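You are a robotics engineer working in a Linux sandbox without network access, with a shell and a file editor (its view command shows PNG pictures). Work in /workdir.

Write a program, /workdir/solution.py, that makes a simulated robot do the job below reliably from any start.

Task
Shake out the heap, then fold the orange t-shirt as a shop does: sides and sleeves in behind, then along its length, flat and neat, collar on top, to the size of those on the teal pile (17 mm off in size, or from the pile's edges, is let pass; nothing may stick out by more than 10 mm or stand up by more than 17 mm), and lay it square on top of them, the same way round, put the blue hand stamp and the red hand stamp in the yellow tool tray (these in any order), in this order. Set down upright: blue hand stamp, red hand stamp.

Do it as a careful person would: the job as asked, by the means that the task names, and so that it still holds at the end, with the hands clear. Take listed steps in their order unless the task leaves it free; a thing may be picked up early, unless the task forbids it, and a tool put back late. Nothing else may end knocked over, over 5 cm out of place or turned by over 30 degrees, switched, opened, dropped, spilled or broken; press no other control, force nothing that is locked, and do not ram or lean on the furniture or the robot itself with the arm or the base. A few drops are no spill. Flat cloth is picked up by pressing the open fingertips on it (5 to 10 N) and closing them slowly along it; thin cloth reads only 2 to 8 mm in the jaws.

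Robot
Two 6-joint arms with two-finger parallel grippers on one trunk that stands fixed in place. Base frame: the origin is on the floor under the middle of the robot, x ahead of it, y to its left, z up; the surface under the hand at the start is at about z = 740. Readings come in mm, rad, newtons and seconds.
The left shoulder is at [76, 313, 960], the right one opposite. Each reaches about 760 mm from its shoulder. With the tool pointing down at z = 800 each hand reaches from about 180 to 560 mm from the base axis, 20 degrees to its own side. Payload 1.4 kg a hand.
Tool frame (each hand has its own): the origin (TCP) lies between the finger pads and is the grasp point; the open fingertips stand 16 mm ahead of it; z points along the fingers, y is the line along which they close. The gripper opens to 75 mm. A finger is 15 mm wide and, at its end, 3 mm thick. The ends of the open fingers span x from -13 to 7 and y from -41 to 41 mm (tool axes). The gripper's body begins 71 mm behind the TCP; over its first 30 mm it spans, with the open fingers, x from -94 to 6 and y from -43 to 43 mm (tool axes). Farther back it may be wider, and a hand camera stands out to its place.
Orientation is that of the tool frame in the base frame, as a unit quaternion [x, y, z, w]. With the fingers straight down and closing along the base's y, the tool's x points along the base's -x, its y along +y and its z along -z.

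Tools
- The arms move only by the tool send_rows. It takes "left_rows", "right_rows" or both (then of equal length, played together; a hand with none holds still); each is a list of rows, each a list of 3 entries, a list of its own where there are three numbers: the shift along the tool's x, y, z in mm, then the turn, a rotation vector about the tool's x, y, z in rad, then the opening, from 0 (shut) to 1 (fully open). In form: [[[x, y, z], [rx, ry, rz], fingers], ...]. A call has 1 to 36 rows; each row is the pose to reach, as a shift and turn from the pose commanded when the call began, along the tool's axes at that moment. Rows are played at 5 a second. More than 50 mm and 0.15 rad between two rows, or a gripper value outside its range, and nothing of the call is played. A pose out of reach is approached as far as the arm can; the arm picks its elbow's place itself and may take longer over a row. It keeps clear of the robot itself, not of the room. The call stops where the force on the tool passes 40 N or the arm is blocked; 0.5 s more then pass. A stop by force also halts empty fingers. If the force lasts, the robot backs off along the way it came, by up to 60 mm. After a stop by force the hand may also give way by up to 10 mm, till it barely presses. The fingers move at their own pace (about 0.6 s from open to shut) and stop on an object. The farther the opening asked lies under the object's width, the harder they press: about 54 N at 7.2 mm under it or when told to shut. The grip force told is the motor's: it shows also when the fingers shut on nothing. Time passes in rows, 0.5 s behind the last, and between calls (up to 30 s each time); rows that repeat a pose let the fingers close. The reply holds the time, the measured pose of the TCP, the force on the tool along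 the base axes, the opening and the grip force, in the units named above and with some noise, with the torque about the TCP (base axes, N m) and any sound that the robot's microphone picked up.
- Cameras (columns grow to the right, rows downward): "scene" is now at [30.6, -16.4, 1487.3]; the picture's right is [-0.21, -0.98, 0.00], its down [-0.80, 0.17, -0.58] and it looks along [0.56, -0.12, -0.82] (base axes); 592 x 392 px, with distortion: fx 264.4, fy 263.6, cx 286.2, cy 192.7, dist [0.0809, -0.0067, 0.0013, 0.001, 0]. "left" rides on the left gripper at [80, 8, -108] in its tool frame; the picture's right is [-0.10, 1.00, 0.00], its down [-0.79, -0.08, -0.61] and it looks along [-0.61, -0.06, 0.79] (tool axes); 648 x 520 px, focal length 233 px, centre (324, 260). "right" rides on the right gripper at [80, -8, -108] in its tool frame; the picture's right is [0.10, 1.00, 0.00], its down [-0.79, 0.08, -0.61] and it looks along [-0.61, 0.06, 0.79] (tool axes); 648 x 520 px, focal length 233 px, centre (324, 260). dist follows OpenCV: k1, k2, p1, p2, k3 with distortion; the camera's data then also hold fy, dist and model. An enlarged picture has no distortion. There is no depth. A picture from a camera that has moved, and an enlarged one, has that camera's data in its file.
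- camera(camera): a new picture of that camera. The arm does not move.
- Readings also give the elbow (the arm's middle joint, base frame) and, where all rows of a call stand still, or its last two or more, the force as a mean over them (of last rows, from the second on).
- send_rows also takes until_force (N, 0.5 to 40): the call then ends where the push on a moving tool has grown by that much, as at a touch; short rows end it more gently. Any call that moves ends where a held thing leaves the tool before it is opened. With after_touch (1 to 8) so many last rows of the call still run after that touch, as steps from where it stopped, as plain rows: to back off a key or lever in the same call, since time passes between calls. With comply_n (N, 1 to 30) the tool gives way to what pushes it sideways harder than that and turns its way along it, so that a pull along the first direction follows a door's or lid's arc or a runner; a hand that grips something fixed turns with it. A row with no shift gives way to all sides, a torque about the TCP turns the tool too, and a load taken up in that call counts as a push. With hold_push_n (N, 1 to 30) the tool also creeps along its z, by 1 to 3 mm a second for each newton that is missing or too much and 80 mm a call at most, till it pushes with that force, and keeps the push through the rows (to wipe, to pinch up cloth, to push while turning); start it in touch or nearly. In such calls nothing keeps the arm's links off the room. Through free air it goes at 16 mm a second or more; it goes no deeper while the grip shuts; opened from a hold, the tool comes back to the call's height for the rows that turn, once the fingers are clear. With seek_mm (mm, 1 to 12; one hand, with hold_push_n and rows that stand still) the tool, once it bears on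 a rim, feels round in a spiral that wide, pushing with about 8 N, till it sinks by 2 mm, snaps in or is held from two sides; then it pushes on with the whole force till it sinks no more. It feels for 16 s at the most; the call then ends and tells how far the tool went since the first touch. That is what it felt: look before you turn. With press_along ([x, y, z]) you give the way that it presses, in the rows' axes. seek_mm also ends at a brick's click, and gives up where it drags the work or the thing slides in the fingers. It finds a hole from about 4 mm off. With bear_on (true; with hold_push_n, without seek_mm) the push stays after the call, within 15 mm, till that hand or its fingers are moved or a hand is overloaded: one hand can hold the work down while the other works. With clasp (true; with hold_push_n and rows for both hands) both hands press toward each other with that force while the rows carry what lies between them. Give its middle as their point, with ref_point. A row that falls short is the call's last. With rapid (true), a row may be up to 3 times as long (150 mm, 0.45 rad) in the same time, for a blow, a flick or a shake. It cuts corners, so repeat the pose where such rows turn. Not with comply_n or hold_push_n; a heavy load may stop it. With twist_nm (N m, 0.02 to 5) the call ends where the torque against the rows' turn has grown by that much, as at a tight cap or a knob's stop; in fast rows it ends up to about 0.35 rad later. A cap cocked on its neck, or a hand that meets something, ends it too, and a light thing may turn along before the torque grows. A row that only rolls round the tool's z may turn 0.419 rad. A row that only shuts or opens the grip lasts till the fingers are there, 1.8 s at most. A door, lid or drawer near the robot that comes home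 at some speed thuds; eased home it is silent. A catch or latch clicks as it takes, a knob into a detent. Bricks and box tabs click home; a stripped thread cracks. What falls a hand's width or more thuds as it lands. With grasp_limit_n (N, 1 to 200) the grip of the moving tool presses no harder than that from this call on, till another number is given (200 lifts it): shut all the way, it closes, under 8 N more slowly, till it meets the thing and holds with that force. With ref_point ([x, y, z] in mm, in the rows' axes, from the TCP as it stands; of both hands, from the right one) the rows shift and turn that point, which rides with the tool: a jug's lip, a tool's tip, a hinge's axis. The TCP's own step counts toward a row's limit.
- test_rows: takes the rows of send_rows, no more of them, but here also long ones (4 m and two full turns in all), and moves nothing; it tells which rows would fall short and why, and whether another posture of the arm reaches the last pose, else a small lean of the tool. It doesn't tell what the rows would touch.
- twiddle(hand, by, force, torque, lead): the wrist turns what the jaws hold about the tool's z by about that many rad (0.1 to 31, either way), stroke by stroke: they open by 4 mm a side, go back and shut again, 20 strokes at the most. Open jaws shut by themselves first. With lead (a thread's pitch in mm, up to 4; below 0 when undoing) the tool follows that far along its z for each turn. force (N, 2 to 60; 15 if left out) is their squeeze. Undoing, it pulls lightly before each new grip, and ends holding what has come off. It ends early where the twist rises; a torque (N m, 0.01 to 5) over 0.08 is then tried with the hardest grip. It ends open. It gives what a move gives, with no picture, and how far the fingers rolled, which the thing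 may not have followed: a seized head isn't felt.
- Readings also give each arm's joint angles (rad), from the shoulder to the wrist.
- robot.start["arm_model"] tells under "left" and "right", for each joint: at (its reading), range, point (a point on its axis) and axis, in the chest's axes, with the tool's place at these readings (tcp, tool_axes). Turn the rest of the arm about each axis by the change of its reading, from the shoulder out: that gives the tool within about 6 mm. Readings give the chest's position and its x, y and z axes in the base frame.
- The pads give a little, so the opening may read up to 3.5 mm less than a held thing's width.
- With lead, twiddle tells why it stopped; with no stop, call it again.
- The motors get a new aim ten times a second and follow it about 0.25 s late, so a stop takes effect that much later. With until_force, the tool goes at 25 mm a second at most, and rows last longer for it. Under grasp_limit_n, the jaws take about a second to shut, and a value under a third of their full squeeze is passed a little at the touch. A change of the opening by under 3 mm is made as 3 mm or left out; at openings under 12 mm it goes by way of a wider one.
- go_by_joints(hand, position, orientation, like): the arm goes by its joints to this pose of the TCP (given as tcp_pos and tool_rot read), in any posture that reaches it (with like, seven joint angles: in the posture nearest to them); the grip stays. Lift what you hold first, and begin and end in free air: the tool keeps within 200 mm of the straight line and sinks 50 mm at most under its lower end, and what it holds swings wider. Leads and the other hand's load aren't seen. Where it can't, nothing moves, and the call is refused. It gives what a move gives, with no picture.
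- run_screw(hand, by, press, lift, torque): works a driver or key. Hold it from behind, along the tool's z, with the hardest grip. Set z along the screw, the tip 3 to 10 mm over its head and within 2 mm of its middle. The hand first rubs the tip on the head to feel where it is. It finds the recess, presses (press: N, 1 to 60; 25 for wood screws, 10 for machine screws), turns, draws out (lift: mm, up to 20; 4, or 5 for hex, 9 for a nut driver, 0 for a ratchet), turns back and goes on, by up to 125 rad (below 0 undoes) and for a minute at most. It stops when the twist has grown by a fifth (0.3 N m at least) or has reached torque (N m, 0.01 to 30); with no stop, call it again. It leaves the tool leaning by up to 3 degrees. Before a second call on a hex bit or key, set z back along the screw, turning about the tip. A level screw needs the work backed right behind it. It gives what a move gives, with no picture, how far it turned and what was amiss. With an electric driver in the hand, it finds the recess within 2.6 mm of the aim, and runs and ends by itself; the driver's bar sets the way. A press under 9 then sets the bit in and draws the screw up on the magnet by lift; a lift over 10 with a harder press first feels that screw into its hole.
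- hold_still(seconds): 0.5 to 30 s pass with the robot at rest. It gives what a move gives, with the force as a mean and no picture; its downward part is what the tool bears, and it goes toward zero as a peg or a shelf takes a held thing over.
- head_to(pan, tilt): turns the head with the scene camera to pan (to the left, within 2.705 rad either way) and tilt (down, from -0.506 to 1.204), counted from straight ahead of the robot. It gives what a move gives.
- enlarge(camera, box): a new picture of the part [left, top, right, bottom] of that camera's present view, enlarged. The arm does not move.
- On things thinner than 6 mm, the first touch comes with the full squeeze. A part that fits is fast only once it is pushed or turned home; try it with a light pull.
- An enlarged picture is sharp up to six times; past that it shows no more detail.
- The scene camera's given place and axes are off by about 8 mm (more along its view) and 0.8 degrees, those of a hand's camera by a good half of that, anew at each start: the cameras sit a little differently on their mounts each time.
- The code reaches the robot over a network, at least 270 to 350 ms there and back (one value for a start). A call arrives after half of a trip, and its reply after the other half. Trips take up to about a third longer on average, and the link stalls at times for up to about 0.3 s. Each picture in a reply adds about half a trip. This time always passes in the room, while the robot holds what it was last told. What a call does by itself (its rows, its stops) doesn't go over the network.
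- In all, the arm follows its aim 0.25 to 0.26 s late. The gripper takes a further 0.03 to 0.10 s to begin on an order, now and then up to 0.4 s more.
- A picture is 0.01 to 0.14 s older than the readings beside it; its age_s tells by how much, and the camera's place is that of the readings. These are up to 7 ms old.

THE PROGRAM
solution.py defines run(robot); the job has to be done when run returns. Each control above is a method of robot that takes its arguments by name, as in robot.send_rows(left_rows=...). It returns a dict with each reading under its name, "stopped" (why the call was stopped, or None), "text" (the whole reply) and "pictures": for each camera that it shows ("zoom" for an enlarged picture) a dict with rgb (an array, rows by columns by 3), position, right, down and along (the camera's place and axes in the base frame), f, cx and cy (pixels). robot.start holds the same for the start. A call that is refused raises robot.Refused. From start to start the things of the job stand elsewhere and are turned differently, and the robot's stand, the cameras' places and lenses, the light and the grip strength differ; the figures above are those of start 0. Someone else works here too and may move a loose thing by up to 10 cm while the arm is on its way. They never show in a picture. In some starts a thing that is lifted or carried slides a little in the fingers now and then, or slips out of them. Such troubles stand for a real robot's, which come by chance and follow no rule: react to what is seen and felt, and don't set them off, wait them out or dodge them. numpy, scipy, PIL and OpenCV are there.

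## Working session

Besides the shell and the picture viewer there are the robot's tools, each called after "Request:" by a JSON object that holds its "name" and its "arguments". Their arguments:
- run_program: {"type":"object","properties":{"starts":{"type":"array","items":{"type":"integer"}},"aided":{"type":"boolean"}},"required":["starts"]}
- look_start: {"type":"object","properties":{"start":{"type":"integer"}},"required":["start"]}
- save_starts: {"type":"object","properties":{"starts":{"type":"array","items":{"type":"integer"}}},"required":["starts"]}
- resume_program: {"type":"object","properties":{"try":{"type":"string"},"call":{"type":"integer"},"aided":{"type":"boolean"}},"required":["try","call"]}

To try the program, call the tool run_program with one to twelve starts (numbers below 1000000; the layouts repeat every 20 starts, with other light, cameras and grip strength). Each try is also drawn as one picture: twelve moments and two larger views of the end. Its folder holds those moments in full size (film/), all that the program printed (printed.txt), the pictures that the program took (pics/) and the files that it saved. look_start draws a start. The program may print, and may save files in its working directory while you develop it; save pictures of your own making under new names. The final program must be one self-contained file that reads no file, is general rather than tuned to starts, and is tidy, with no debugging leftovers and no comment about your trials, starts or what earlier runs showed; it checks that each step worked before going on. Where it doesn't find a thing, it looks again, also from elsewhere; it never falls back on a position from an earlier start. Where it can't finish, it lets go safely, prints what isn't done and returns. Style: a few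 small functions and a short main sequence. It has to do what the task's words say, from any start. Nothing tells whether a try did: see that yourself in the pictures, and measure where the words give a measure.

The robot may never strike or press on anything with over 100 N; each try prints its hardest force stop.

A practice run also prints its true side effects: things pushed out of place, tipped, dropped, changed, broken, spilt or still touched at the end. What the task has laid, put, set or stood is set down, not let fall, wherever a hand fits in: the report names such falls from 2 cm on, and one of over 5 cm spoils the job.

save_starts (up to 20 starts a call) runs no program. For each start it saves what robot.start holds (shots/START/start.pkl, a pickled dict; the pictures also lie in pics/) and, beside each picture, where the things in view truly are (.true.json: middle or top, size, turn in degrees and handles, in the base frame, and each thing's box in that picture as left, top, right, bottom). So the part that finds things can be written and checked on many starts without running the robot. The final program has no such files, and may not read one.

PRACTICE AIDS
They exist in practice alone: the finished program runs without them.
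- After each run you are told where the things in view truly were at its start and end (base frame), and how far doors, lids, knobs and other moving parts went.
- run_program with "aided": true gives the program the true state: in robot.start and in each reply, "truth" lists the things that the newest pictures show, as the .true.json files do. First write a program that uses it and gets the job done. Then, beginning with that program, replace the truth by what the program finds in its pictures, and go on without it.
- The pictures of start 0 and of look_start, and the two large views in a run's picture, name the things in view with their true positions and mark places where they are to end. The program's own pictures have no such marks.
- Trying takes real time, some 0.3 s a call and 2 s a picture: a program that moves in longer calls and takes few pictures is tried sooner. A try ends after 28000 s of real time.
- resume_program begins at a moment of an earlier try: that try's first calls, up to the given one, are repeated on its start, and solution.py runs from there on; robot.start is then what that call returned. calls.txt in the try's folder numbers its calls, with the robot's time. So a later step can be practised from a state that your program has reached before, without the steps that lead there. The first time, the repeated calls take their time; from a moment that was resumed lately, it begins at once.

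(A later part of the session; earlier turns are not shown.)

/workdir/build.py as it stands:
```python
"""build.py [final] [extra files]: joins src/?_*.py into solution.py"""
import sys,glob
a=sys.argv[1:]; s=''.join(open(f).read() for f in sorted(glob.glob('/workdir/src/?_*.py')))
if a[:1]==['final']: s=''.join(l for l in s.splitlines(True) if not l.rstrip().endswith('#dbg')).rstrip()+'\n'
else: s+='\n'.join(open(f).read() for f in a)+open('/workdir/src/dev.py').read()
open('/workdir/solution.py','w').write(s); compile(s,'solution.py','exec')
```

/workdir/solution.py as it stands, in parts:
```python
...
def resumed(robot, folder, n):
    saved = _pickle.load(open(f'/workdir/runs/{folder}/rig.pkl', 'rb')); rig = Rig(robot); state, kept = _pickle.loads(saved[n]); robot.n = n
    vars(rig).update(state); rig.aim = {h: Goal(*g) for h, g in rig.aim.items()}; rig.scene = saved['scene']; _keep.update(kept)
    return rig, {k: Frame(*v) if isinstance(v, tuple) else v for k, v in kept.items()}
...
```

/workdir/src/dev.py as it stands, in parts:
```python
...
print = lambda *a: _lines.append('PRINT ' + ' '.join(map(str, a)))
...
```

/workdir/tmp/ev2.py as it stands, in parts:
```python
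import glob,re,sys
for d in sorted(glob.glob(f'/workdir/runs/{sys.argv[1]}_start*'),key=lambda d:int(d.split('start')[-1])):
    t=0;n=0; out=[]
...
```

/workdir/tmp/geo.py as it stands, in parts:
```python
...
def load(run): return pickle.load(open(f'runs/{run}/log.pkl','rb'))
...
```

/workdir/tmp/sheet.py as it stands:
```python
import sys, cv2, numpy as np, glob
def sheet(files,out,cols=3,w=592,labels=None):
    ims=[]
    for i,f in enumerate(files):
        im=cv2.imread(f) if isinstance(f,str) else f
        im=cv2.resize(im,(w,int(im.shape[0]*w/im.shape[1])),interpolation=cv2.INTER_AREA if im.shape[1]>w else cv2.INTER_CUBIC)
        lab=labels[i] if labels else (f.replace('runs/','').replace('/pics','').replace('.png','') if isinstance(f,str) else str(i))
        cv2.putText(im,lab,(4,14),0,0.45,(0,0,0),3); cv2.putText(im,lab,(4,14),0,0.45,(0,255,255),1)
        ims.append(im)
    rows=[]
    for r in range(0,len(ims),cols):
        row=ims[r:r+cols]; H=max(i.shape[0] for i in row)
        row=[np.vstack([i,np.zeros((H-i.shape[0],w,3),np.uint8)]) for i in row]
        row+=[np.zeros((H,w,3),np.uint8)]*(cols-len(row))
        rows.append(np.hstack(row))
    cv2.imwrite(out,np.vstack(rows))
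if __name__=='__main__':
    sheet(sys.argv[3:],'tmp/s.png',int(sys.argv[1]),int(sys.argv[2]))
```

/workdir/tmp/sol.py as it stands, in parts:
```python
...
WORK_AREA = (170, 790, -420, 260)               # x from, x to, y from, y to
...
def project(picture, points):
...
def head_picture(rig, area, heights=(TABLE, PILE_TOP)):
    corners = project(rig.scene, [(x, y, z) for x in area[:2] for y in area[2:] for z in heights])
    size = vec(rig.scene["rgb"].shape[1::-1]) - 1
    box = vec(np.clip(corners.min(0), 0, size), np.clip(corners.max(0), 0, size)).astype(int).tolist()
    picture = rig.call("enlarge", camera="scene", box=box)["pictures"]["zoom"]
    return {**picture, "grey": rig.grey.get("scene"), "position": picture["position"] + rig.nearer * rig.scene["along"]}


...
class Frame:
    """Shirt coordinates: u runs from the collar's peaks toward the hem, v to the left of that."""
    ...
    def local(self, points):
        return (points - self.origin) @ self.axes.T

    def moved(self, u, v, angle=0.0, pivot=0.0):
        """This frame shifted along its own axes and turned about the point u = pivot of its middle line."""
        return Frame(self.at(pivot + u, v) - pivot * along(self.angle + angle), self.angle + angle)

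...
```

```bash
cd /workdir; python3 tmp/ev2.py 061; for d in runs/061_start*; do echo "== $d"; grep -E "^      (grip |land:|square|final|TOP)" $d/log.txt | sed 's/  */ /g; s/\. / /g; s/\.\]/]/g; s/ side \[.*fold/ fold/; s/\[ /[/g; s/, /,/g' | cut -c1-150; done > tmp/o.txt; wc tmp/o.txt
```

```text
t61 {'end': 2} 1 l2.0 r2.0 H1.00 l2.0 r4.8 H1.00 H1.00 l2.4 r2.4 FLAT@71/173s(318 442 237 -239 146295 0) l2.7 cl85 r2.4 cr-129 r3.4 STRIP@98 l4.8 r4.1 side_pack 779.00 PACK@122 l7.1 r5.1 LAND:@132 FINAL@139 side_final 820.00 GRIPPED@159 STOOD@164 GRIPPED@181 STOOD@186
t63 {'end': 10} 3 l2.0 r2.0 H1.00 l2.4 r3.6 H1.00 H1.00 l2.4 r2.4 FLAT@72/160s(322 454 242 -232 150187 0) l3.2 cl123 l2.0 r2.4 cr-112 STRIP@98 l4.4 r3.2 side_pack 776.00 PACK@123 l8.8 r7.2 LAND:@133 LAND:@135 FINAL@143 side_final 824.00 GRIPPED@163 STOOD@168 GRIPPED@185 STOOD@190
t64 {'end': 10} 4 l0.0 l0.0 
    !!49s@25 Mishap in pinch: the left hand did not get hold of the cloth
     l2.0 r2.0 H1.00 l2.3 r3.5 H1.00 H1.00 l2.0 r2.3 FLAT@87/209s(326 464 235 -216 151362 0) l2.3 cl94 r3.5 cr-133 r3.5 STRIP@120 l3.5 r6.6 side_pack 783.00 PACK@142 l8.6 r8.6 LAND:@152 LAND:@156 LAND:@158 OOR@165(l robot's body 14.0) OOR@166(l robot's body 28.0) 
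    !!419s@166 Starting the shirt again: a place is out of the arm's reach
     l6.2 l3.1 r2.0 H0.84 r2.7 TB TimeoutError: cap
t65 {'end': 2} 5 l2.3 r1.6 H1.00 l2.3 r3.7 H1.00 H1.00 l2.3 r2.3 FLAT@74/161s(321 448 223 -254 148254 0) l2.3 cl137 l2.1 r2.1 cr-85 STRIP@102 l6.2 r7.8 side_pack 776.00 PACK@127 l8.1 r7.4 LAND:@137 LAND:@141 LAND:@143 LAND:@145 FINAL@152 side_final 820.00 GRIPPED@174 STOOD@182 GRIPPED@201 STOOD@209
t66 {'end': 10} 6 l1.4 r2.2 H1.00 l2.8 r2.2 H1.00 H1.00 l2.0 r2.5 FLAT@74/167s(321 448 199 -253 147505 0) l3.1 cl138 l2.8 r2.5 cr-112 STRIP@104 l5.3 r8.1 side_pack 779.00 PACK@133 l9.2 r8.4 LAND:@143 LAND:@147 LAND:@149 LAND:@151 FINAL@158 side_final 828.00 GRIPPED@178 STOOD@183 GRIPPED@198 STOOD@203
t68 {'end': 2} 8 l2.2 r2.2 H1.00 l2.2 r5.3 H1.00 H1.00 l2.2 r2.5 FLAT@72/161s(317 442 234 -248 145917 0) l2.8 cl132 l2.2 r2.5 cr-110 STRIP@101 l5.6 r4.7 side_pack 783.00 PACK@124 l8.1 r8.1 LAND:@134 LAND:@136 FINAL@143 side_final 822.00 GRIPPED@163 STOOD@168 GRIPPED@185 STOOD@190
t69 {'end': 2} 9 l1.6 r2.3 H1.00 H1.00 l2.3 r1.6 FLAT@50/108s(318 439 209 -244 144859 0) l2.3 cl142 l0.0 l2.3 r2.3 cr-157 r2.3 STRIP@92 l6.2 r6.6 side_pack 784.00 PACK@118 l7.8 r6.2 LAND:@128 LAND:@132 LAND:@134 LAND:@136 FINAL@143 side_final 823.00 GRIPPED@167 STOOD@175 GRIPPED@196 STOOD@204
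t71 {'end': 2} 11 l1.8 r1.5 H1.00 l3.0 r2.7 H1.00 H1.00 l0.0 l2.4 r2.7 FLAT@77/175s(318 442 200 -244 143401 0) l3.6 cl146 l2.4 r2.4 cr-114 STRIP@104 l3.9 r6.6 side_pack 779.00 PACK@131 l8.1 r8.7 LAND:@141 LAND:@143 OOR@150(l robot's body 17.0) OOR@151(l robot's body 30.0) 
    !!382s@151 Starting the shirt again: a place is out of the arm's reach
     l4.5 l3.0 r3.9 H0.90 r2.4 OOR@192(l he shoulder) 10.0) H1.00 OOR@195(r this posture 0.0) H1.00 CATCH@196 l2.4 r3.0 TB TimeoutError: cap
t74 {'end': 10} 14 l1.6 r2.4 H1.00 H1.00 l2.8 STOP@40(force) 
    !!73s@40 Mishap in pinch: a move was stopped in row 6 (right hand): the force on the tool
     H1.00 l2.3 r2.0 FLAT@58/114s(321 447 246 -230 150030 4052) l2.5 r2.8 l2.3 r2.8 H1.00 H1.00 l1.9 r2.5 FLAT@106/224s(321 446 246 -207 147282 0) l2.6 cl91 r3.6 cr-154 r2.2 STRIP@135 l3.5 r4.6 side_pack 786.00 PACK@159 l8.2 r8.2 LAND:@169 LAND:@173 LAND:@175 LAND:@177 FINAL@184 side_final 834.00 GRIPPED@204 STOOD@209 GRIPPED@226 STOOD@231
t75 {'end': 10} 15 l1.2 l2.3 r2.3 H1.00 H1.00 l2.0 r2.3 FLAT@56/112s(325 455 222 -231 149019 0) l2.6 cl138 l1.7 r2.6 cr-146 r3.2 STRIP@93 l2.6 l2.9 r6.1 side_pack 783.00 PACK@121 l8.1 r8.7 LAND:@131 LAND:@135 LAND:@137 LAND:@139 FINAL@146 side_final 826.00 GRIPPED@164 STOOD@169 GRIPPED@188 STOOD@193
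t78 {'end': 2} 18 l2.3 r2.3 H1.00 H1.00 l2.7 r3.8 FLAT@49/111s(321 447 201 -251 148538 0) l4.2 cl134 l1.9 r2.7 cr-105 STRIP@76 l4.9 r4.6 side_pack 780.00 PACK@99 l6.1 r7.6 LAND:@109 LAND:@113 LAND:@115 LAND:@117 FINAL@124 side_final 824.00 GRIPPED@144 STOOD@149 GRIPPED@166 STOOD@171
t79 {'end': 10} 19 l1.2 l1.9 r2.2 H1.00 H1.00 l1.9 r2.4 FLAT@60/115s(322 446 245 -239 148173 0) l2.9 cl93 r2.4 cr-129 r3.6 STRIP@87 l6.7 r5.5 side_pack 781.00 PACK@113 l8.4 r8.2 LAND:@123 LAND:@127 LAND:@129 OOR@136(l robot's body 20.0) OOR@137(l robot's body 38.0) 
    !!322s@137 Starting the shirt again: a place is out of the arm's reach
     l3.6 l4.1 r2.6 H0.80 l3.1 H0.73 r2.4 H1.00 H1.00 l2.4 r2.4 FLAT@214/501s(322 445 200 -246 145248 0) TB TimeoutError: cap
  149  1568 11260 tmp/o.txt
```

```bash
cd /workdir && python3 tmp/sheet.py 4 400 $(for d in runs/061_start*; do ls $d/*_z_final.png 2>/dev/null | head -1; done)
```

```text
(no output)
```

View /workdir/tmp/s.png

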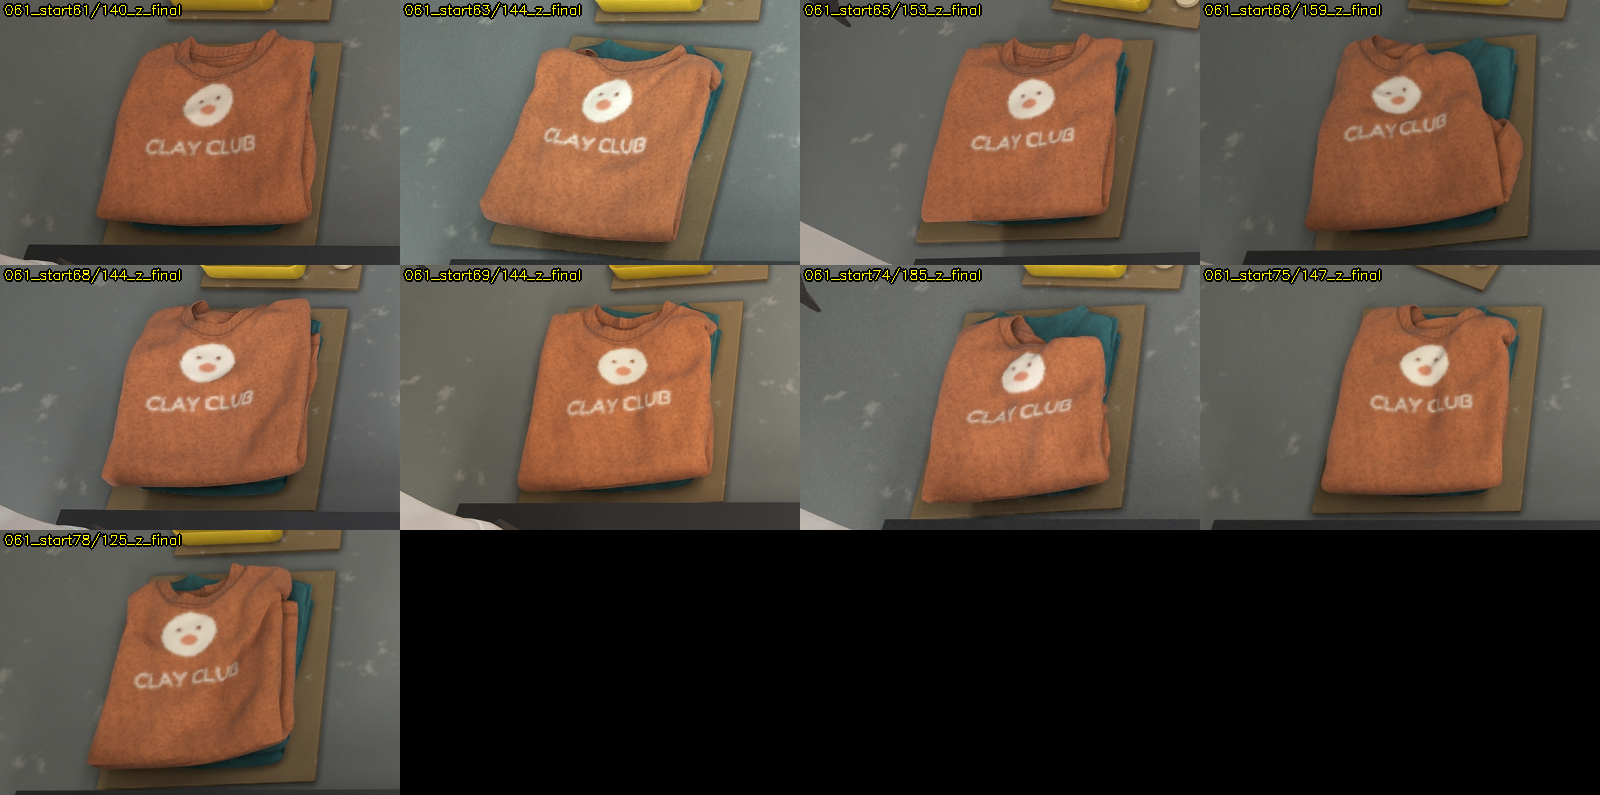

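```bash
cd /workdir && for d in runs/061_start*; do echo "== $d"; grep -E "^      (grip |land:|square|final)" $d/log.txt | sed 's/  */ /g; s/\. / /g; s/\.\]/]/g; s/ side \[.*//; s/\[ /[/g; s/, /,/g; s/\]\] *\[\[.*//; s/\] \[\[.*/]/; s/\.[0-9]*//g' | awk '{printf "%s%s", ($1=="square"?" ":"\n"), $0}' | cut -c1-170; echo; done | grep -v '^$'
```

```text
== runs/061_start61
 grip 66 hem at [50 94 38 -83] size 225 195
 land: -1 -6 turned -0  square [[221,110],[21,85],[34,-84],[221,-99]] neck [25 -9] z 810 top 848  square [[222,111],[22,94],[33,-107],[221,-99]] neck [20 -7] z 806 top 83
 final [5 -14 4 21]  square [[226,111],[21,94],[29,-106],[225,-99]] neck [20 -7] z 802 top 820
== runs/061_start63
 grip 95 hem at [72 99 74 -100] size 246 203
 land: 20 4 turned -0  square [[58,90],[49,-92],[240,-102],[250,99]] neck [63 -8] z 805 top 840
 land: 1 1 turned 0  square [[45,86],[41,-97],[225,-106],[233,96]] neck [45 -10] z 805 top 835  square [[36,85],[42,-99],[228,-105],[234,97]] neck [43 -11] z 804 top 835
 final [21 -11 14 8]  square [[34,85],[42,-100],[231,-103],[236,96]] neck [42 -10] z 802 top 824
== runs/061_start64
 grip 83 hem at [69 98 53 -82 ] size 236 190
 land: 20 -1 turned -0  square [[236,118],[40,70],[40,-78],[240,-94]] neck [46 4] z 812 top 854
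 land: 20 0 turned -0  square [[237,123],[42,68],[45,-81],[246,-88]] neck [49 3] z 811 top 853
 land: 1 -0 turned -0  square [[217,117],[29,72],[23,-85],[226,-93]] neck [25 -2] z 810 top 847  square [[220,118],[30,75],[21,-93],[227,-92]] neck [23 0] z 807 top 838
== runs/061_start65
 grip 70 hem at [47 95 48 -82] size 227 187
 land: 14 6 turned 0  square [[223,115],[27,74],[50,-79],[247,-70]] neck [43 -5] z 811 top 844
 land: 13 2 turned 0  square [[226,111],[30,76],[46,-76],[244,-77]] neck [42 -4] z 812 top 845
 land: 3 4 turned 0  square [[222,108],[23,79],[33,-79],[235,-82]] neck [33 -1] z 809 top 840
 land: 2 4 turned 0  square [[221,108],[22,80],[31,-78],[234,-82]] neck [32 0] z 808 top 839  square [[224,106],[18,92],[24,-93],[234,-82]] neck [27 5] z 805 top 825
 final [10 -2 7 20]  square [[232,107],[19,93],[24,-92],[237,-82]] neck [26 5] z 802 top 820
== runs/061_start66
 grip 87 hem at [66 41 65 -96] size 231 219
 land: 0 17 turned 0  square [[218,113],[69,57],[16,-64],[231,-87]] neck [42 -20] z 814 top 845
 land: 18 0 turned 0  square [[236,97],[80,40],[41,-97],[245,-103]] neck [56 -39] z 813 top 846
 land: 4 6 turned 0  square [[221,99],[63,42],[24,-95],[231,-101]] neck [39 -35] z 811 top 841
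 land: 0 5 turned 0  square [[217,98],[61,38],[21,-98],[228,-103]] neck [35 -37] z 811 top 840  square [[220,99],[58,49],[22,-110],[229,-101]] neck [23 -20] z 807 top 836
 final [3 -11 7 20]  square [[225,99],[56,49],[17,-106],[229,-103]] neck [21 -21] z 803 top 828
== runs/061_start68
 grip 72 hem at [49 99 52 -94] size 220 197
 land: 4 -3 turned 0  square [[214,104],[12,73],[28,-108],[230,-96]] neck [40 -13] z 805 top 836
 land: 1 -0 turned 0  square [[213,104],[9,74],[25,-106],[228,-96]] neck [38 -12] z 805 top 833  square [[213,105],[5,77],[19,-108],[228,-95]] neck [34 -9] z 804 top 830
 final [6 -17 2 15]  square [[217,101],[6,78],[18,-108],[228,-95]] neck [34 -10] z 802 top 822
== runs/061_start69
 grip 73 hem at [43 83 60 -99] size 228 196
 land: -0 18 turned 0  square [[225,123],[31,104],[25,-78],[225,-77]] neck [33 2] z 811 top 850
 land: 9 1 turned -0  square [[236,107],[49,91],[36,-95],[232,-91]] neck [47 -14] z 811 top 851
 land: 4 3 turned 0  square [[231,106],[48,90],[26,-95],[229,-92]] neck [40 -13] z 810 top 845
 land: 1 3 turned 0  square [[228,105],[47,89],[22,-97],[229,-93]] neck [36 -13] z 809 top 844  square [[229,105],[46,90],[24,-99],[229,-93]] neck [33 -13] z 807 top 834
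 final [14 -6 5 14]  square [[232,105],[44,90],[24,-99],[230,-93]] neck [32 -13] z 803 top 823
== runs/061_start71
 grip 77 hem at [42 101 68 -106 ] size 229 208
 land: 15 5 turned 0  square [[221,114],[34,64],[49,-89],[251,-93]] neck [46 -22] z 805 top 838
 land: 0 0 turned 0  square [[206,108],[21,63],[27,-89],[234,-98]] neck [31 -23] z 804 top 833  square [[211,112],[12,71],[27,-91],[234,-96]] neck [25 -21] z 804 top 829
== runs/061_start74
 grip 87 hem at [65 88 65 -83] size 239 176
 land: 1 -1 turned 0  square [[213,110],[58,71],[43,-83],[241,-71]] neck [57 7] z 814 top 848
 land: 6 -1 turned 0  square [[223,109],[78,75],[48,-77],[241,-73]] neck [79 10] z 813 top 846
 land: 3 1 turned 0  square [[222,109],[74,74],[44,-77],[239,-74]] neck [76 10] z 810 top 843
 land: 1 2 turned 0  square [[219,109],[71,73],[40,-77],[238,-74]] neck [74 9] z 811 top 842  square [[223,110],[74,91],[35,-80],[239,-73]] neck [74 9] z 809 top 836
 final [27 7 17 15]  square [[226,109],[72,84],[35,-82],[244,-71]] neck [70 11] z 806 top 834
== runs/061_start75
 grip 83 hem at [60 86 63 -87] size 230 184
 land: 15 0 turned 0  square [[235,98],[52,88],[40,-85],[244,-79]] neck [53 9] z 813 top 849
 land: 13 -0 turned 0  square [[230,101],[59,92],[37,-80],[240,-82]] neck [64 8] z 813 top 849
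 land: 3 1 turned 0  square [[217,99],[47,84],[23,-76],[232,-84]] neck [63 8] z 811 top 846
 land: 1 0 turned 0  square [[215,99],[45,84],[21,-76],[229,-85]] neck [61 8] z 811 top 846  square [[223,99],[45,89],[19,-75],[231,-84]] neck [55 14] z 808 top 831
 final [15 3 11 3]  square [[234,100],[43,90],[17,-76],[234,-85]] neck [55 12] z 804 top 826
== runs/061_start78
 grip 83 hem at [54 99 68 -99] size 234 198
 land: 16 10 turned -0  square [[237,103],[35,87],[44,-73],[240,-92]] neck [54 -10] z 807 top 838
 land: 16 1 turned 0  square [[234,92],[32,68],[48,-86],[242,-101]] neck [58 -27] z 807 top 836
 land: 7 3 turned 0  square [[216,95],[24,68],[44,-94],[232,-101]] neck [45 -25] z 806 top 831
 land: -0 0 turned 0  square [[210,93],[18,65],[39,-97],[227,-103]] neck [38 -28] z 806 top 830  square [[212,93],[16,66],[30,-91],[230,-101]] neck [36 -29] z 805 top 831
 final [7 -9 9 1]  square [[221,91],[15,67],[30,-92],[235,-100]] neck [35 -30] z 802 top 824
== runs/061_start79
 grip 75 hem at [63 94 42 -81] size 234 193
 land: 12 9 turned -0  square [[48,99],[35,-77],[221,-90],[234,116]] neck [31 -3] z 810 top 849
 land: 13 -1 turned -0  square [[44,83],[40,-93],[224,-99],[231,110]] neck [32 -20] z 810 top 850
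 land: 0 -1 turned -0  square [[37,80],[25,-97],[217,-101],[217,107]] neck [19 -17] z 809 top 843  square [[24,76],[19,-102],[218,-100],[219,109]] neck [16 -14] z 806 top
```

```bash
cd /workdir && python3 tmp/sheet.py 6 300 $(for s in 61 63 64 65 66 68; do ls runs/061_start$s/*_z_strip.png | head -1; done; for s in 61 63 64 65 66 68; do ls runs/061_start$s/*_z_raised.png | head -1; done; for s in 61 63 64 65 66 68; do ls runs/061_start$s/*_z_over.png | head -1; done;  for s in 61 63 64 65 66 68; do ls runs/061_start$s/*_z_pack.png | head -1; done; for s in 61 63 64 65 66 68; do ls runs/061_start$s/*_z_left.png | head -1; done)
```

```text
(no output)
```

View /workdir/tmp/s.png

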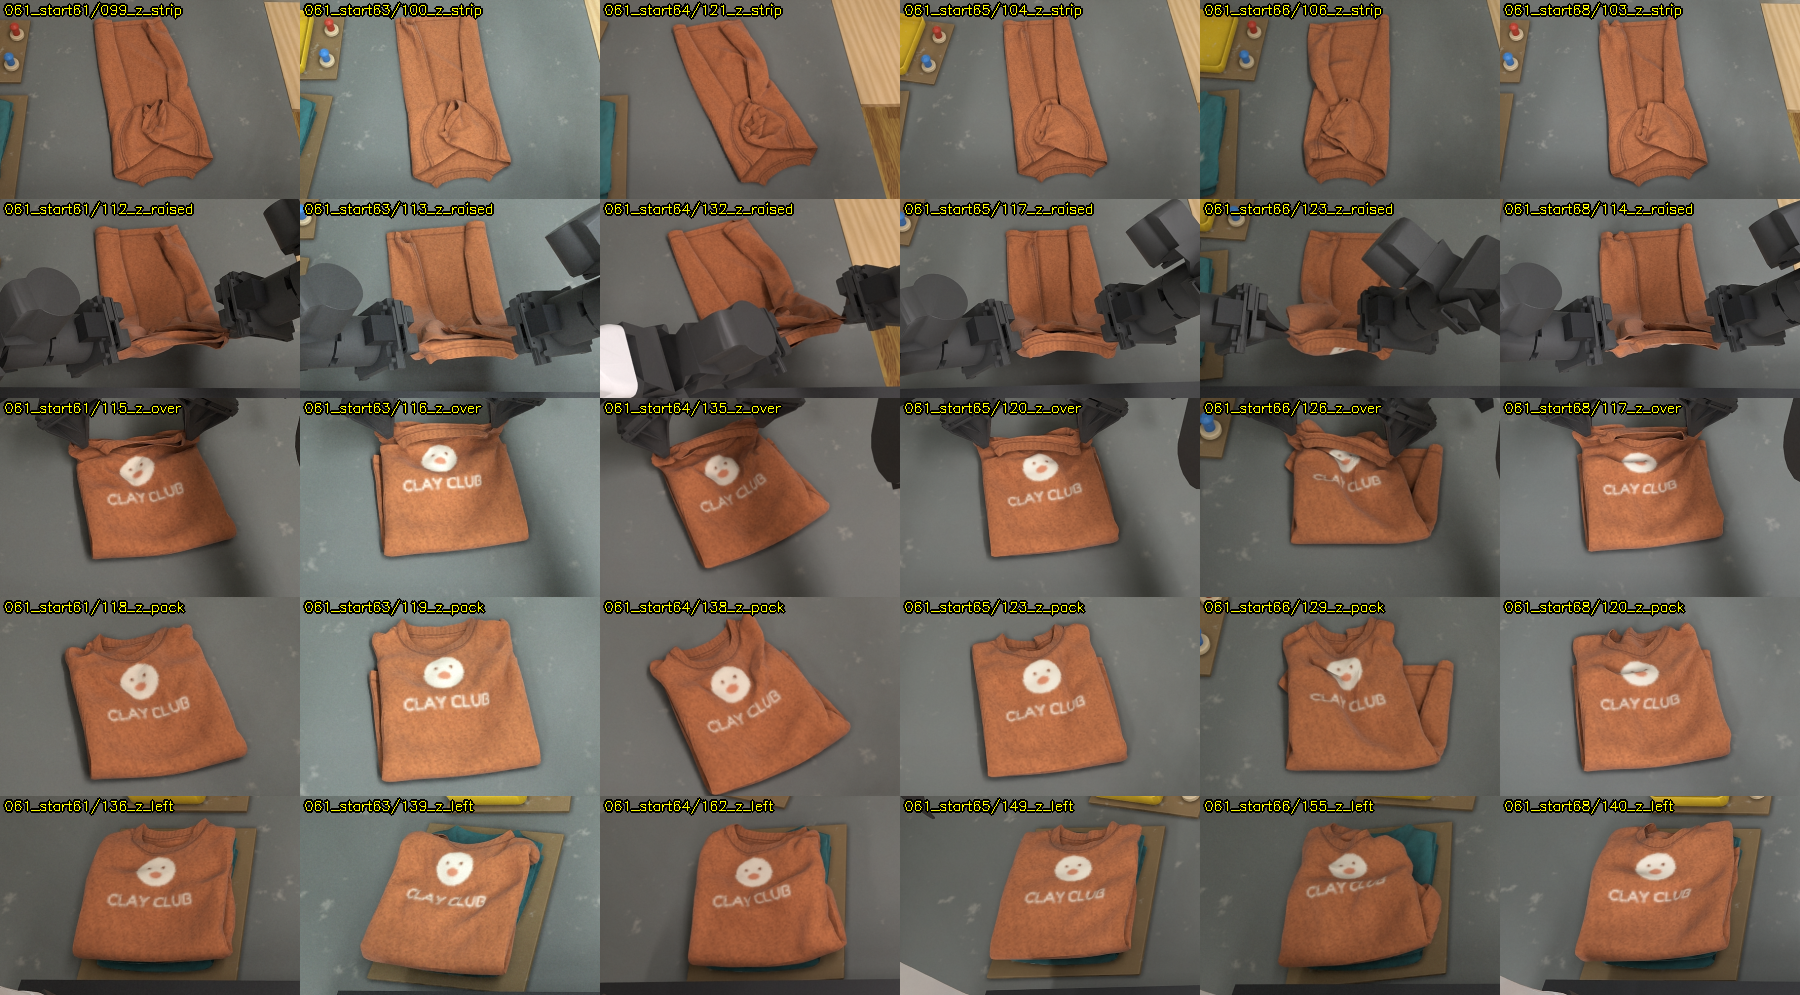

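```bash
cd /workdir && python3 - <<'EOF'
import pickle
L=pickle.load(open('runs/061_start65/log.pkl','rb'))
for t in L[152][1]['truth']:
    if 'shirt' in t['name'] and 'board' not in t['name']: print(t)
EOF
python3 tmp/sheet.py 6 300 $(for n in strip raised over pack left; do for s in 69 71 74 75 78 79; do ls runs/061_start$s/*_z_$n.png | head -1; done; done)
```

```text
{'name': 'orange t-shirt', 'centre': [317.0, 388.0, 802.0], 'corners': [[222.0, 287.0, 795.0], [435.0, 305.0, 796.0], [427.0, 490.0, 800.0], [214.0, 476.0, 802.0]], 'top_z': 820.0, 'own_corners': [[380.0, 422.0, 801.0], [371.0, 325.0, 796.0], [378.0, 373.0, 796.0], [338.0, 379.0, 806.0]], 'lies_open': 0.29, 'neck': [427.0, 393.0, 792.0]}
{'name': 'folded teal t-shirt', 'centre': [338.0, 396.0, 780.0], 'size': [189.0, 229.0, 21.0], 'yaw': -89.0, 'tilt': 0, 'foot_top_z': [770.0, 790.0]}
{'name': 'folded teal t-shirt', 'centre': [331.0, 402.0, 759.0], 'size': [189.0, 229.0, 21.0], 'yaw': -92.0, 'tilt': 0, 'foot_top_z': [749.0, 770.0]}
```

View /workdir/tmp/s.png

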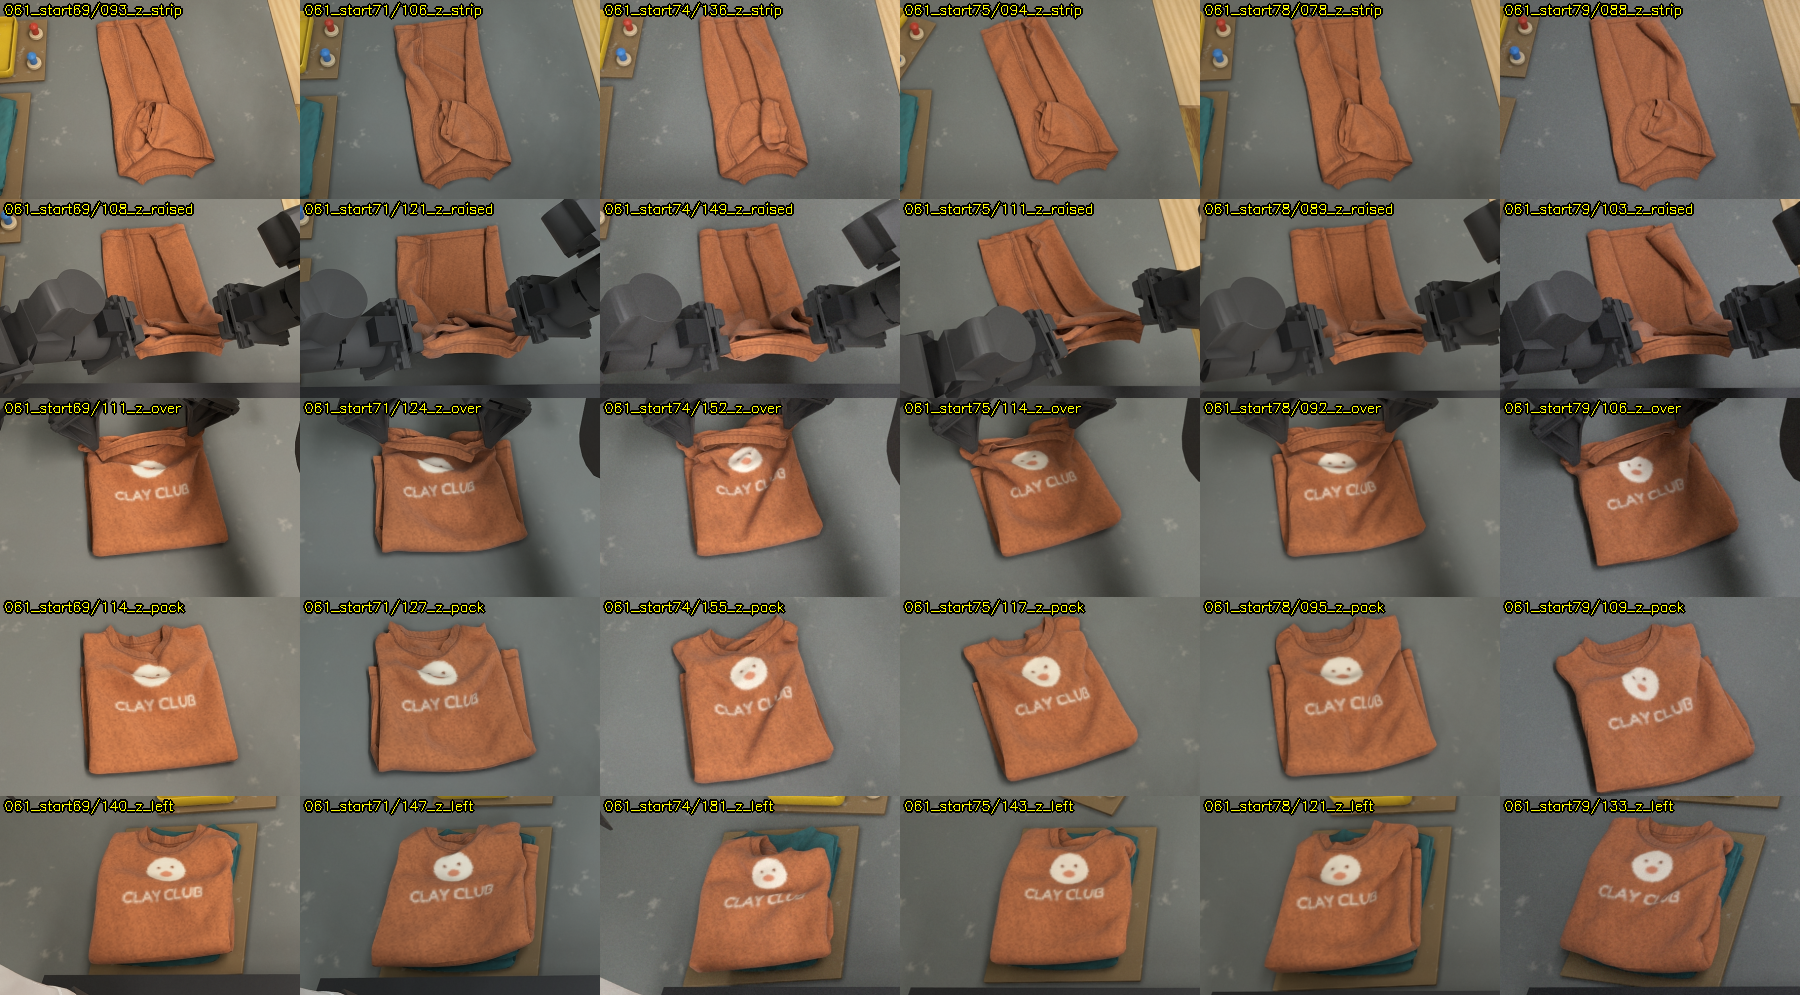

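```bash
cd /workdir && for d in runs/061_start*; do echo "== $d"; awk '/^      strip/{p=1} /^      grip /{print; exit} p' $d/log.txt | grep -E "^      (strip|pinched|raised|fold end|grip)|^ \[\[| \[ *[0-9-]" | grep -vE "goal|register|truth|pile|pack" | sed 's/  */ /g; s/\. / /g; s/\.\]/]/g; s/\[ /[/g; s/, /,/g; s/ knack [0-9]//' | awk 'NR==2||NR==3{print $1,$3,$6,$9,$12,$15,$18; next}{print}' | head -7 | tr '\n' '|' | cut -c1-520; echo; done
```

```text
== runs/061_start61
 strip [256.6 -97.1] 0.17 |[[-99 -101 -100 -96 -102 -95 -86]|[105 101 99 98 99 97 95]]| pinched left miss [4.2 -3.8] z 747.90 gap 4.80 offset [-10.2 -7 -0.4] view 0.46 push 15.50| pinched right miss [0.3 1.6] z 749.21 gap 4.10 offset [-13.4 -3 0.1] view 0.46 push 8.50| raised hem 271.53 sides [-100.8 77.7]| fold end 273.53 [(([271.9,76.3]),777),(([273.7,-73.4]),773)]|

== runs/061_start63
 strip [252.2 -71.4] 0.13 |[[-101 -98 -97 -94 -98 -100 -105]|[98 98 95 97 98 99 98]]| pinched left miss [2.7 -2 ] z 748.16 gap 4.40 offset [-9.8 4.5 4.1] view 0.46 push 19.20| pinched right miss [1.6 -4.1] z 746.20 gap 3.20 offset [-18.6 0.9 1.1] view 0.46 push 11.20| raised hem 272.51 sides [-100.2 100.3]| fold end 282.51 [(([284.4,71.8]),779),(([284.3,-74.4]),783)]|

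== runs/061_start64
 strip [255.4 -208.2] 0.36 |[[-94 -94 -91 -83 -95 -96 -94]|[91 93 92 96 97 94 88]]| pinched left miss [-1.7 -2.5] z 755.55 gap 3.50 offset [-3.5 -0.9 5 ] view 0.46 push 17.30| pinched right miss [-0.1 3.2] z 745.33 gap 6.60 offset [-7.1 19.5 0.4] view 0.45 push 10.20| raised hem 286.08 sides [-99.2 82 ]| fold end 296.08 [(([294.5,82.5]),770),(([296.9,-76.6]),781)]|

== runs/061_start65
 strip [219.9 -70.4] 0.15 |[[-96 -96 -92 -91 -89 -90 -90]|[96 94 92 93 90 89 85]]| pinched left miss [0.8 0.4] z 747.17 gap 6.20 offset [24.6 -3 1 ] view 0.46 push 15.10| pinched right miss [-0.3 2.7] z 749.54 gap 7.80 offset [12.4 7.5 2.2] view 0.46 push 11.40| raised hem 266.91 sides [-113.6 64.3]| fold end 268.91 [(([267.7,78.3]),775),(([279.3,-72.7]),778)]|

== runs/061_start66
 strip [235.2 -4.5] -0.04 |[[-84 -87 -89 -93 -95 -94 -95]|[87 93 88 82 94 104 108]]| pinched left miss [1.3 2.3] z 746.41 gap 5.30 offset [12.2 6 -5 ] view 0.46 push 12.80| pinched right miss [-1.7 2.2] z 756.66 gap 8.10 offset [0.4 19.7 5 ] view 0.46 push 25.10| raised hem 261.66 sides [-43.7 94 ]| fold end 271.66 [(([267.9,73.5]),777),(([280.8,-71.7]),794)]|

== runs/061_start68
 strip [239.2 -81.1] 0.11 |[[-101 -101 -94 -88 -94 -97 -103]|[102 100 94 94 96 97 91]]| pinched left miss [3.1 -1.9] z 746.92 gap 5.60 offset [8 -8.4 -1.1] view 0.46 push 13.40| pinched right miss [-1.5 -1.1] z 746.56 gap 4.70 offset [3.8 -20.2 2.2] view 0.46 push 11.80| raised hem 265.81 sides [-117.9 75.9]| fold end 267.81 [(([270.4,77.9]),779),(([275.2,-70.9]),776)]|

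== runs/061_start69
 strip [214.8 -80.1] 0.19 |[[-101 -101 -99 -96 -95 -94 -90]|[104 103 95 93 95 96 95]]| pinched left miss [0.2 -1.3] z 753.92 gap 6.20 offset [27.9 -39.6 5 ] view 0.47 push 10.00| pinched right miss [2.3 2.9] z 748.93 gap 6.60 offset [19.5 -13.5 -0.7] view 0.46 push 9.60| raised hem 275.95 sides [-116.1 67.1]| fold end 277.95 [(([281.8,74 ]),780),(([281.1,-73.1]),780)]|

== runs/061_start71
 strip [246.3 -75.2] 0.17 |[[-94 -94 -93 -92 -93 -99 -108]|[92 94 93 94 89 100 99]]| pinched left miss [3.3 0.6] z 744.81 gap 3.90 offset [-2.9 -2.6 1.4] view 0.47 push 4.50| pinched right miss [0.2 0.8] z 748.64 gap 6.60 offset [-14.6 -0.4 5 ] view 0.46 push 12.00| raised hem 259.48 sides [-130.5 78.9]| fold end 261.48 [(([258.8,75 ]),773),(([270.3,-71.7]),785)]|

== runs/061_start74
 strip [237.1 -79.4] 0.17 |[[-93 -93 -93 -94 -91 -91 -86]|[96 95 91 93 94 90 87]]| pinched left miss [0.5 -1.1] z 751.76 gap 3.50 offset [-6.6 -10.8 5 ] view 0.46 push 18.90| pinched right miss [-2.1 -1.6] z 747.45 gap 4.60 offset [-9.5 1.5 2.1] view 0.46 push 15.00| raised hem 272.67 sides [-99.2 73.1]| fold end 282.67 [(([277.6,78.7]),766),(([287.6,-72.7]),778)]|

== runs/061_start75
 strip [244.8 -153.1] 0.34 |[[-93 -94 -91 -92 -88 -87 -85]|[98 96 90 88 89 90 90]]| pinched left miss [1.4 -1.7] z 749.37 gap 2.60 offset [3.9 0.4 0.2] view 0.46 push 14.80| pinched left miss [1.7 -2 ] z 749.46 gap 2.90 offset [5.4 -1.1 0.6] view 0.46 push 13.30| pinched right miss [1.9 -1.3] z 747.16 gap 6.10 offset [3 -4.5 -0.2] view 0.45 push 7.40| raised hem 274.58 sides [-91 82.5]|

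== runs/061_start78
 strip [250.6 -94.8] 0.18 |[[-93 -93 -90 -85 -90 -97 -105]|[92 91 90 88 90 92 88]]| pinched left miss [-2.1 -1.3] z 748.07 gap 4.90 offset [-11.1 -4.9 5 ] view 0.46 push 19.60| pinched right miss [1.3 -2.3] z 746.78 gap 4.60 offset [-9 -6 0.4] view 0.46 push 12.60| raised hem 273.17 sides [-115.7 83.7]| fold end 275.17 [(([279.4,76 ]),780),(([275.5,-71.1]),781)]|

== runs/061_start79
 strip [242.3 -101 ] 0.19 |[[-101 -102 -98 -98 -103 -95 -82]|[100 102 99 99 100 98 96]]| pinched left miss [-1 -2.2] z 752.74 gap 6.70 offset [-12.8 -32.6 5 ] view 0.46 push 15.80| pinched right miss [-1.3 -0.5] z 746.84 gap 5.50 offset [-15 -18.4 1.4] view 0.46 push 13.20| raised hem 271.97 sides [-90.4 86.3]| fold end 281.97 [(([293.1,74.2]),789),(([288.8,-69.8]),776)]|
```

```bash
cd /workdir && cat > tmp/k10.py <<'EOF'
"""k10.py RUN name z: top-down views aligned to the hem half's/pile's frame"""
import sys,re,glob,pickle,os; sys.path.insert(0,'tmp')
from sol import *
class Fake(Rig):
    def __init__(s): pass
    def call(s,name,**k): return s.reply
tiles=[]
for d in sorted(glob.glob(f'runs/{sys.argv[1]}_start*')):
    L=pickle.load(open(d+'/log.pkl','rb')); S=pickle.load(open(d+'/rig.pkl','rb'))
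    keys=sorted(k for k in S if k!='scene'); rig=Fake(); vars(rig).update(pickle.loads(S[keys[-1]])[0]); rig.scene=S['scene']
    kept=[pickle.loads(S[k])[1] for k in keys]; K=[k for k in kept if 'hem' in k]
    if not K: continue
    K=K[0]; col=[]
    for name in sys.argv[2:]:
        fs=sorted(glob.glob(d+f'/*_z_{name}.png'))
        if not fs: col.append(np.zeros((300,270,3),np.uint8)); continue
        n=int(os.path.basename(fs[0])[:3]); rig.reply=L[n][1]; pic=head_picture(rig,WORK_AREA)
        onp=name in('left','final')
        if onp:
            p=[t for t in L[n][1]['truth'] if 'teal t' in t['name']][0] if 'truth' in L[n][1] else None
            fr=Frame(*K['pile']); z=806
        else:
            fr=Frame(*K['frame']); fr=fr.moved(fr.local(K['hem'])[:,0].mean()-50,0); z=756
        u,v=np.meshgrid(np.arange(-35,265.),np.arange(-135,135.),indexing='ij')
        P=fr.origin+np.stack([u,v],-1)@fr.axes
        im=cv2.remap(pic['rgb'],project(pic,np.dstack([P,np.full(u.shape,z)])).astype(np.float32),None,1)[...,::-1].copy()
        cv2.rectangle(im,(41,35),(229,264),(255,255,0),1); cv2.putText(im,d[-3:]+' '+name,(2,12),0,0.45,(255,255,255),1)
        if not onp:
            for q in fr.local(K['hem']): cv2.circle(im,(int(q[1]+135),int(q[0]+35)),3,(255,0,0),-1)
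        col.append(im)
    tiles.append(np.vstack(col))
while len(tiles)%6: tiles.append(tiles[0]*0)
cv2.imwrite('tmp/s.png',np.vstack([np.hstack(tiles[i:i+6]) for i in range(0,len(tiles),6)]))
EOF
python3 build.py final && cp solution.py tmp/sol.py && python3 tmp/k10.py 061 pack left
```

```text
(no output)
```

View /workdir/tmp/s.png

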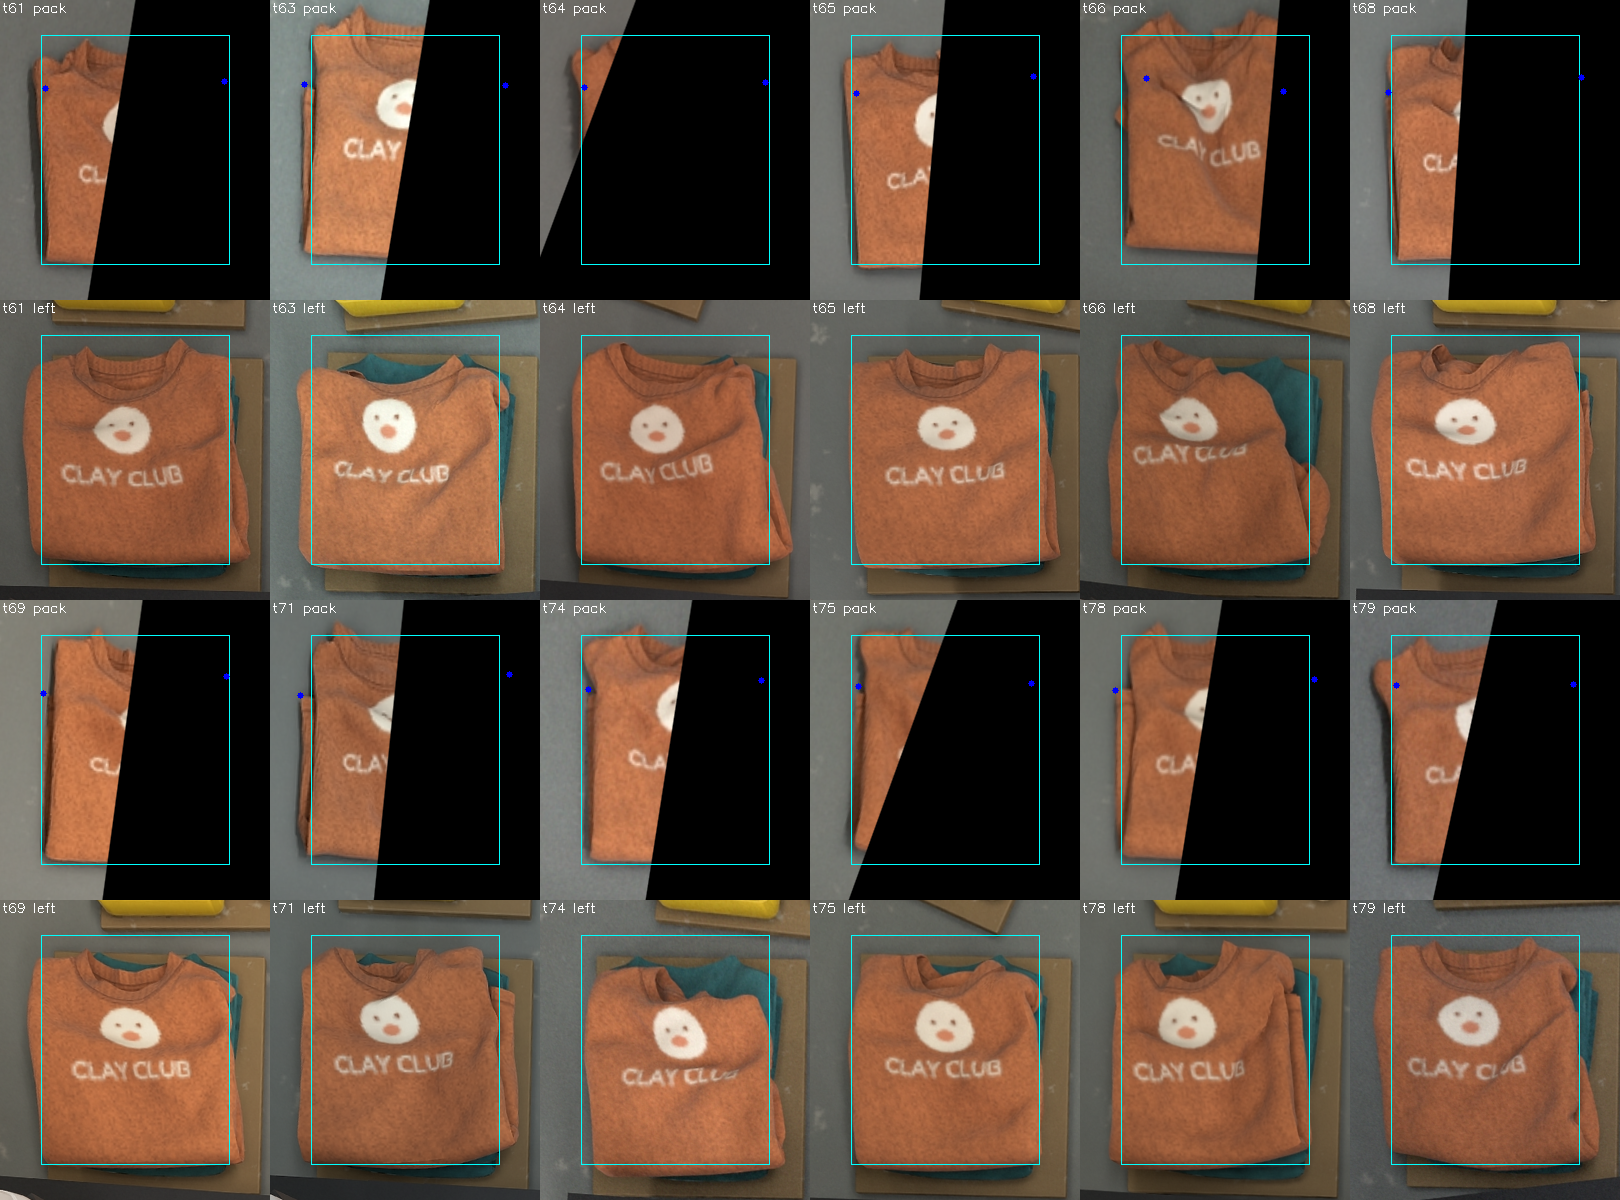

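```bash
cd /workdir && sed -i 's/n=int(os.path.basename(fs\[0\])\[:3\]);/n=int(os.path.basename(fs[0])[:3])+1;/' tmp/k10.py && python3 tmp/k10.py 061 over pack
```

```text
(no output)
```

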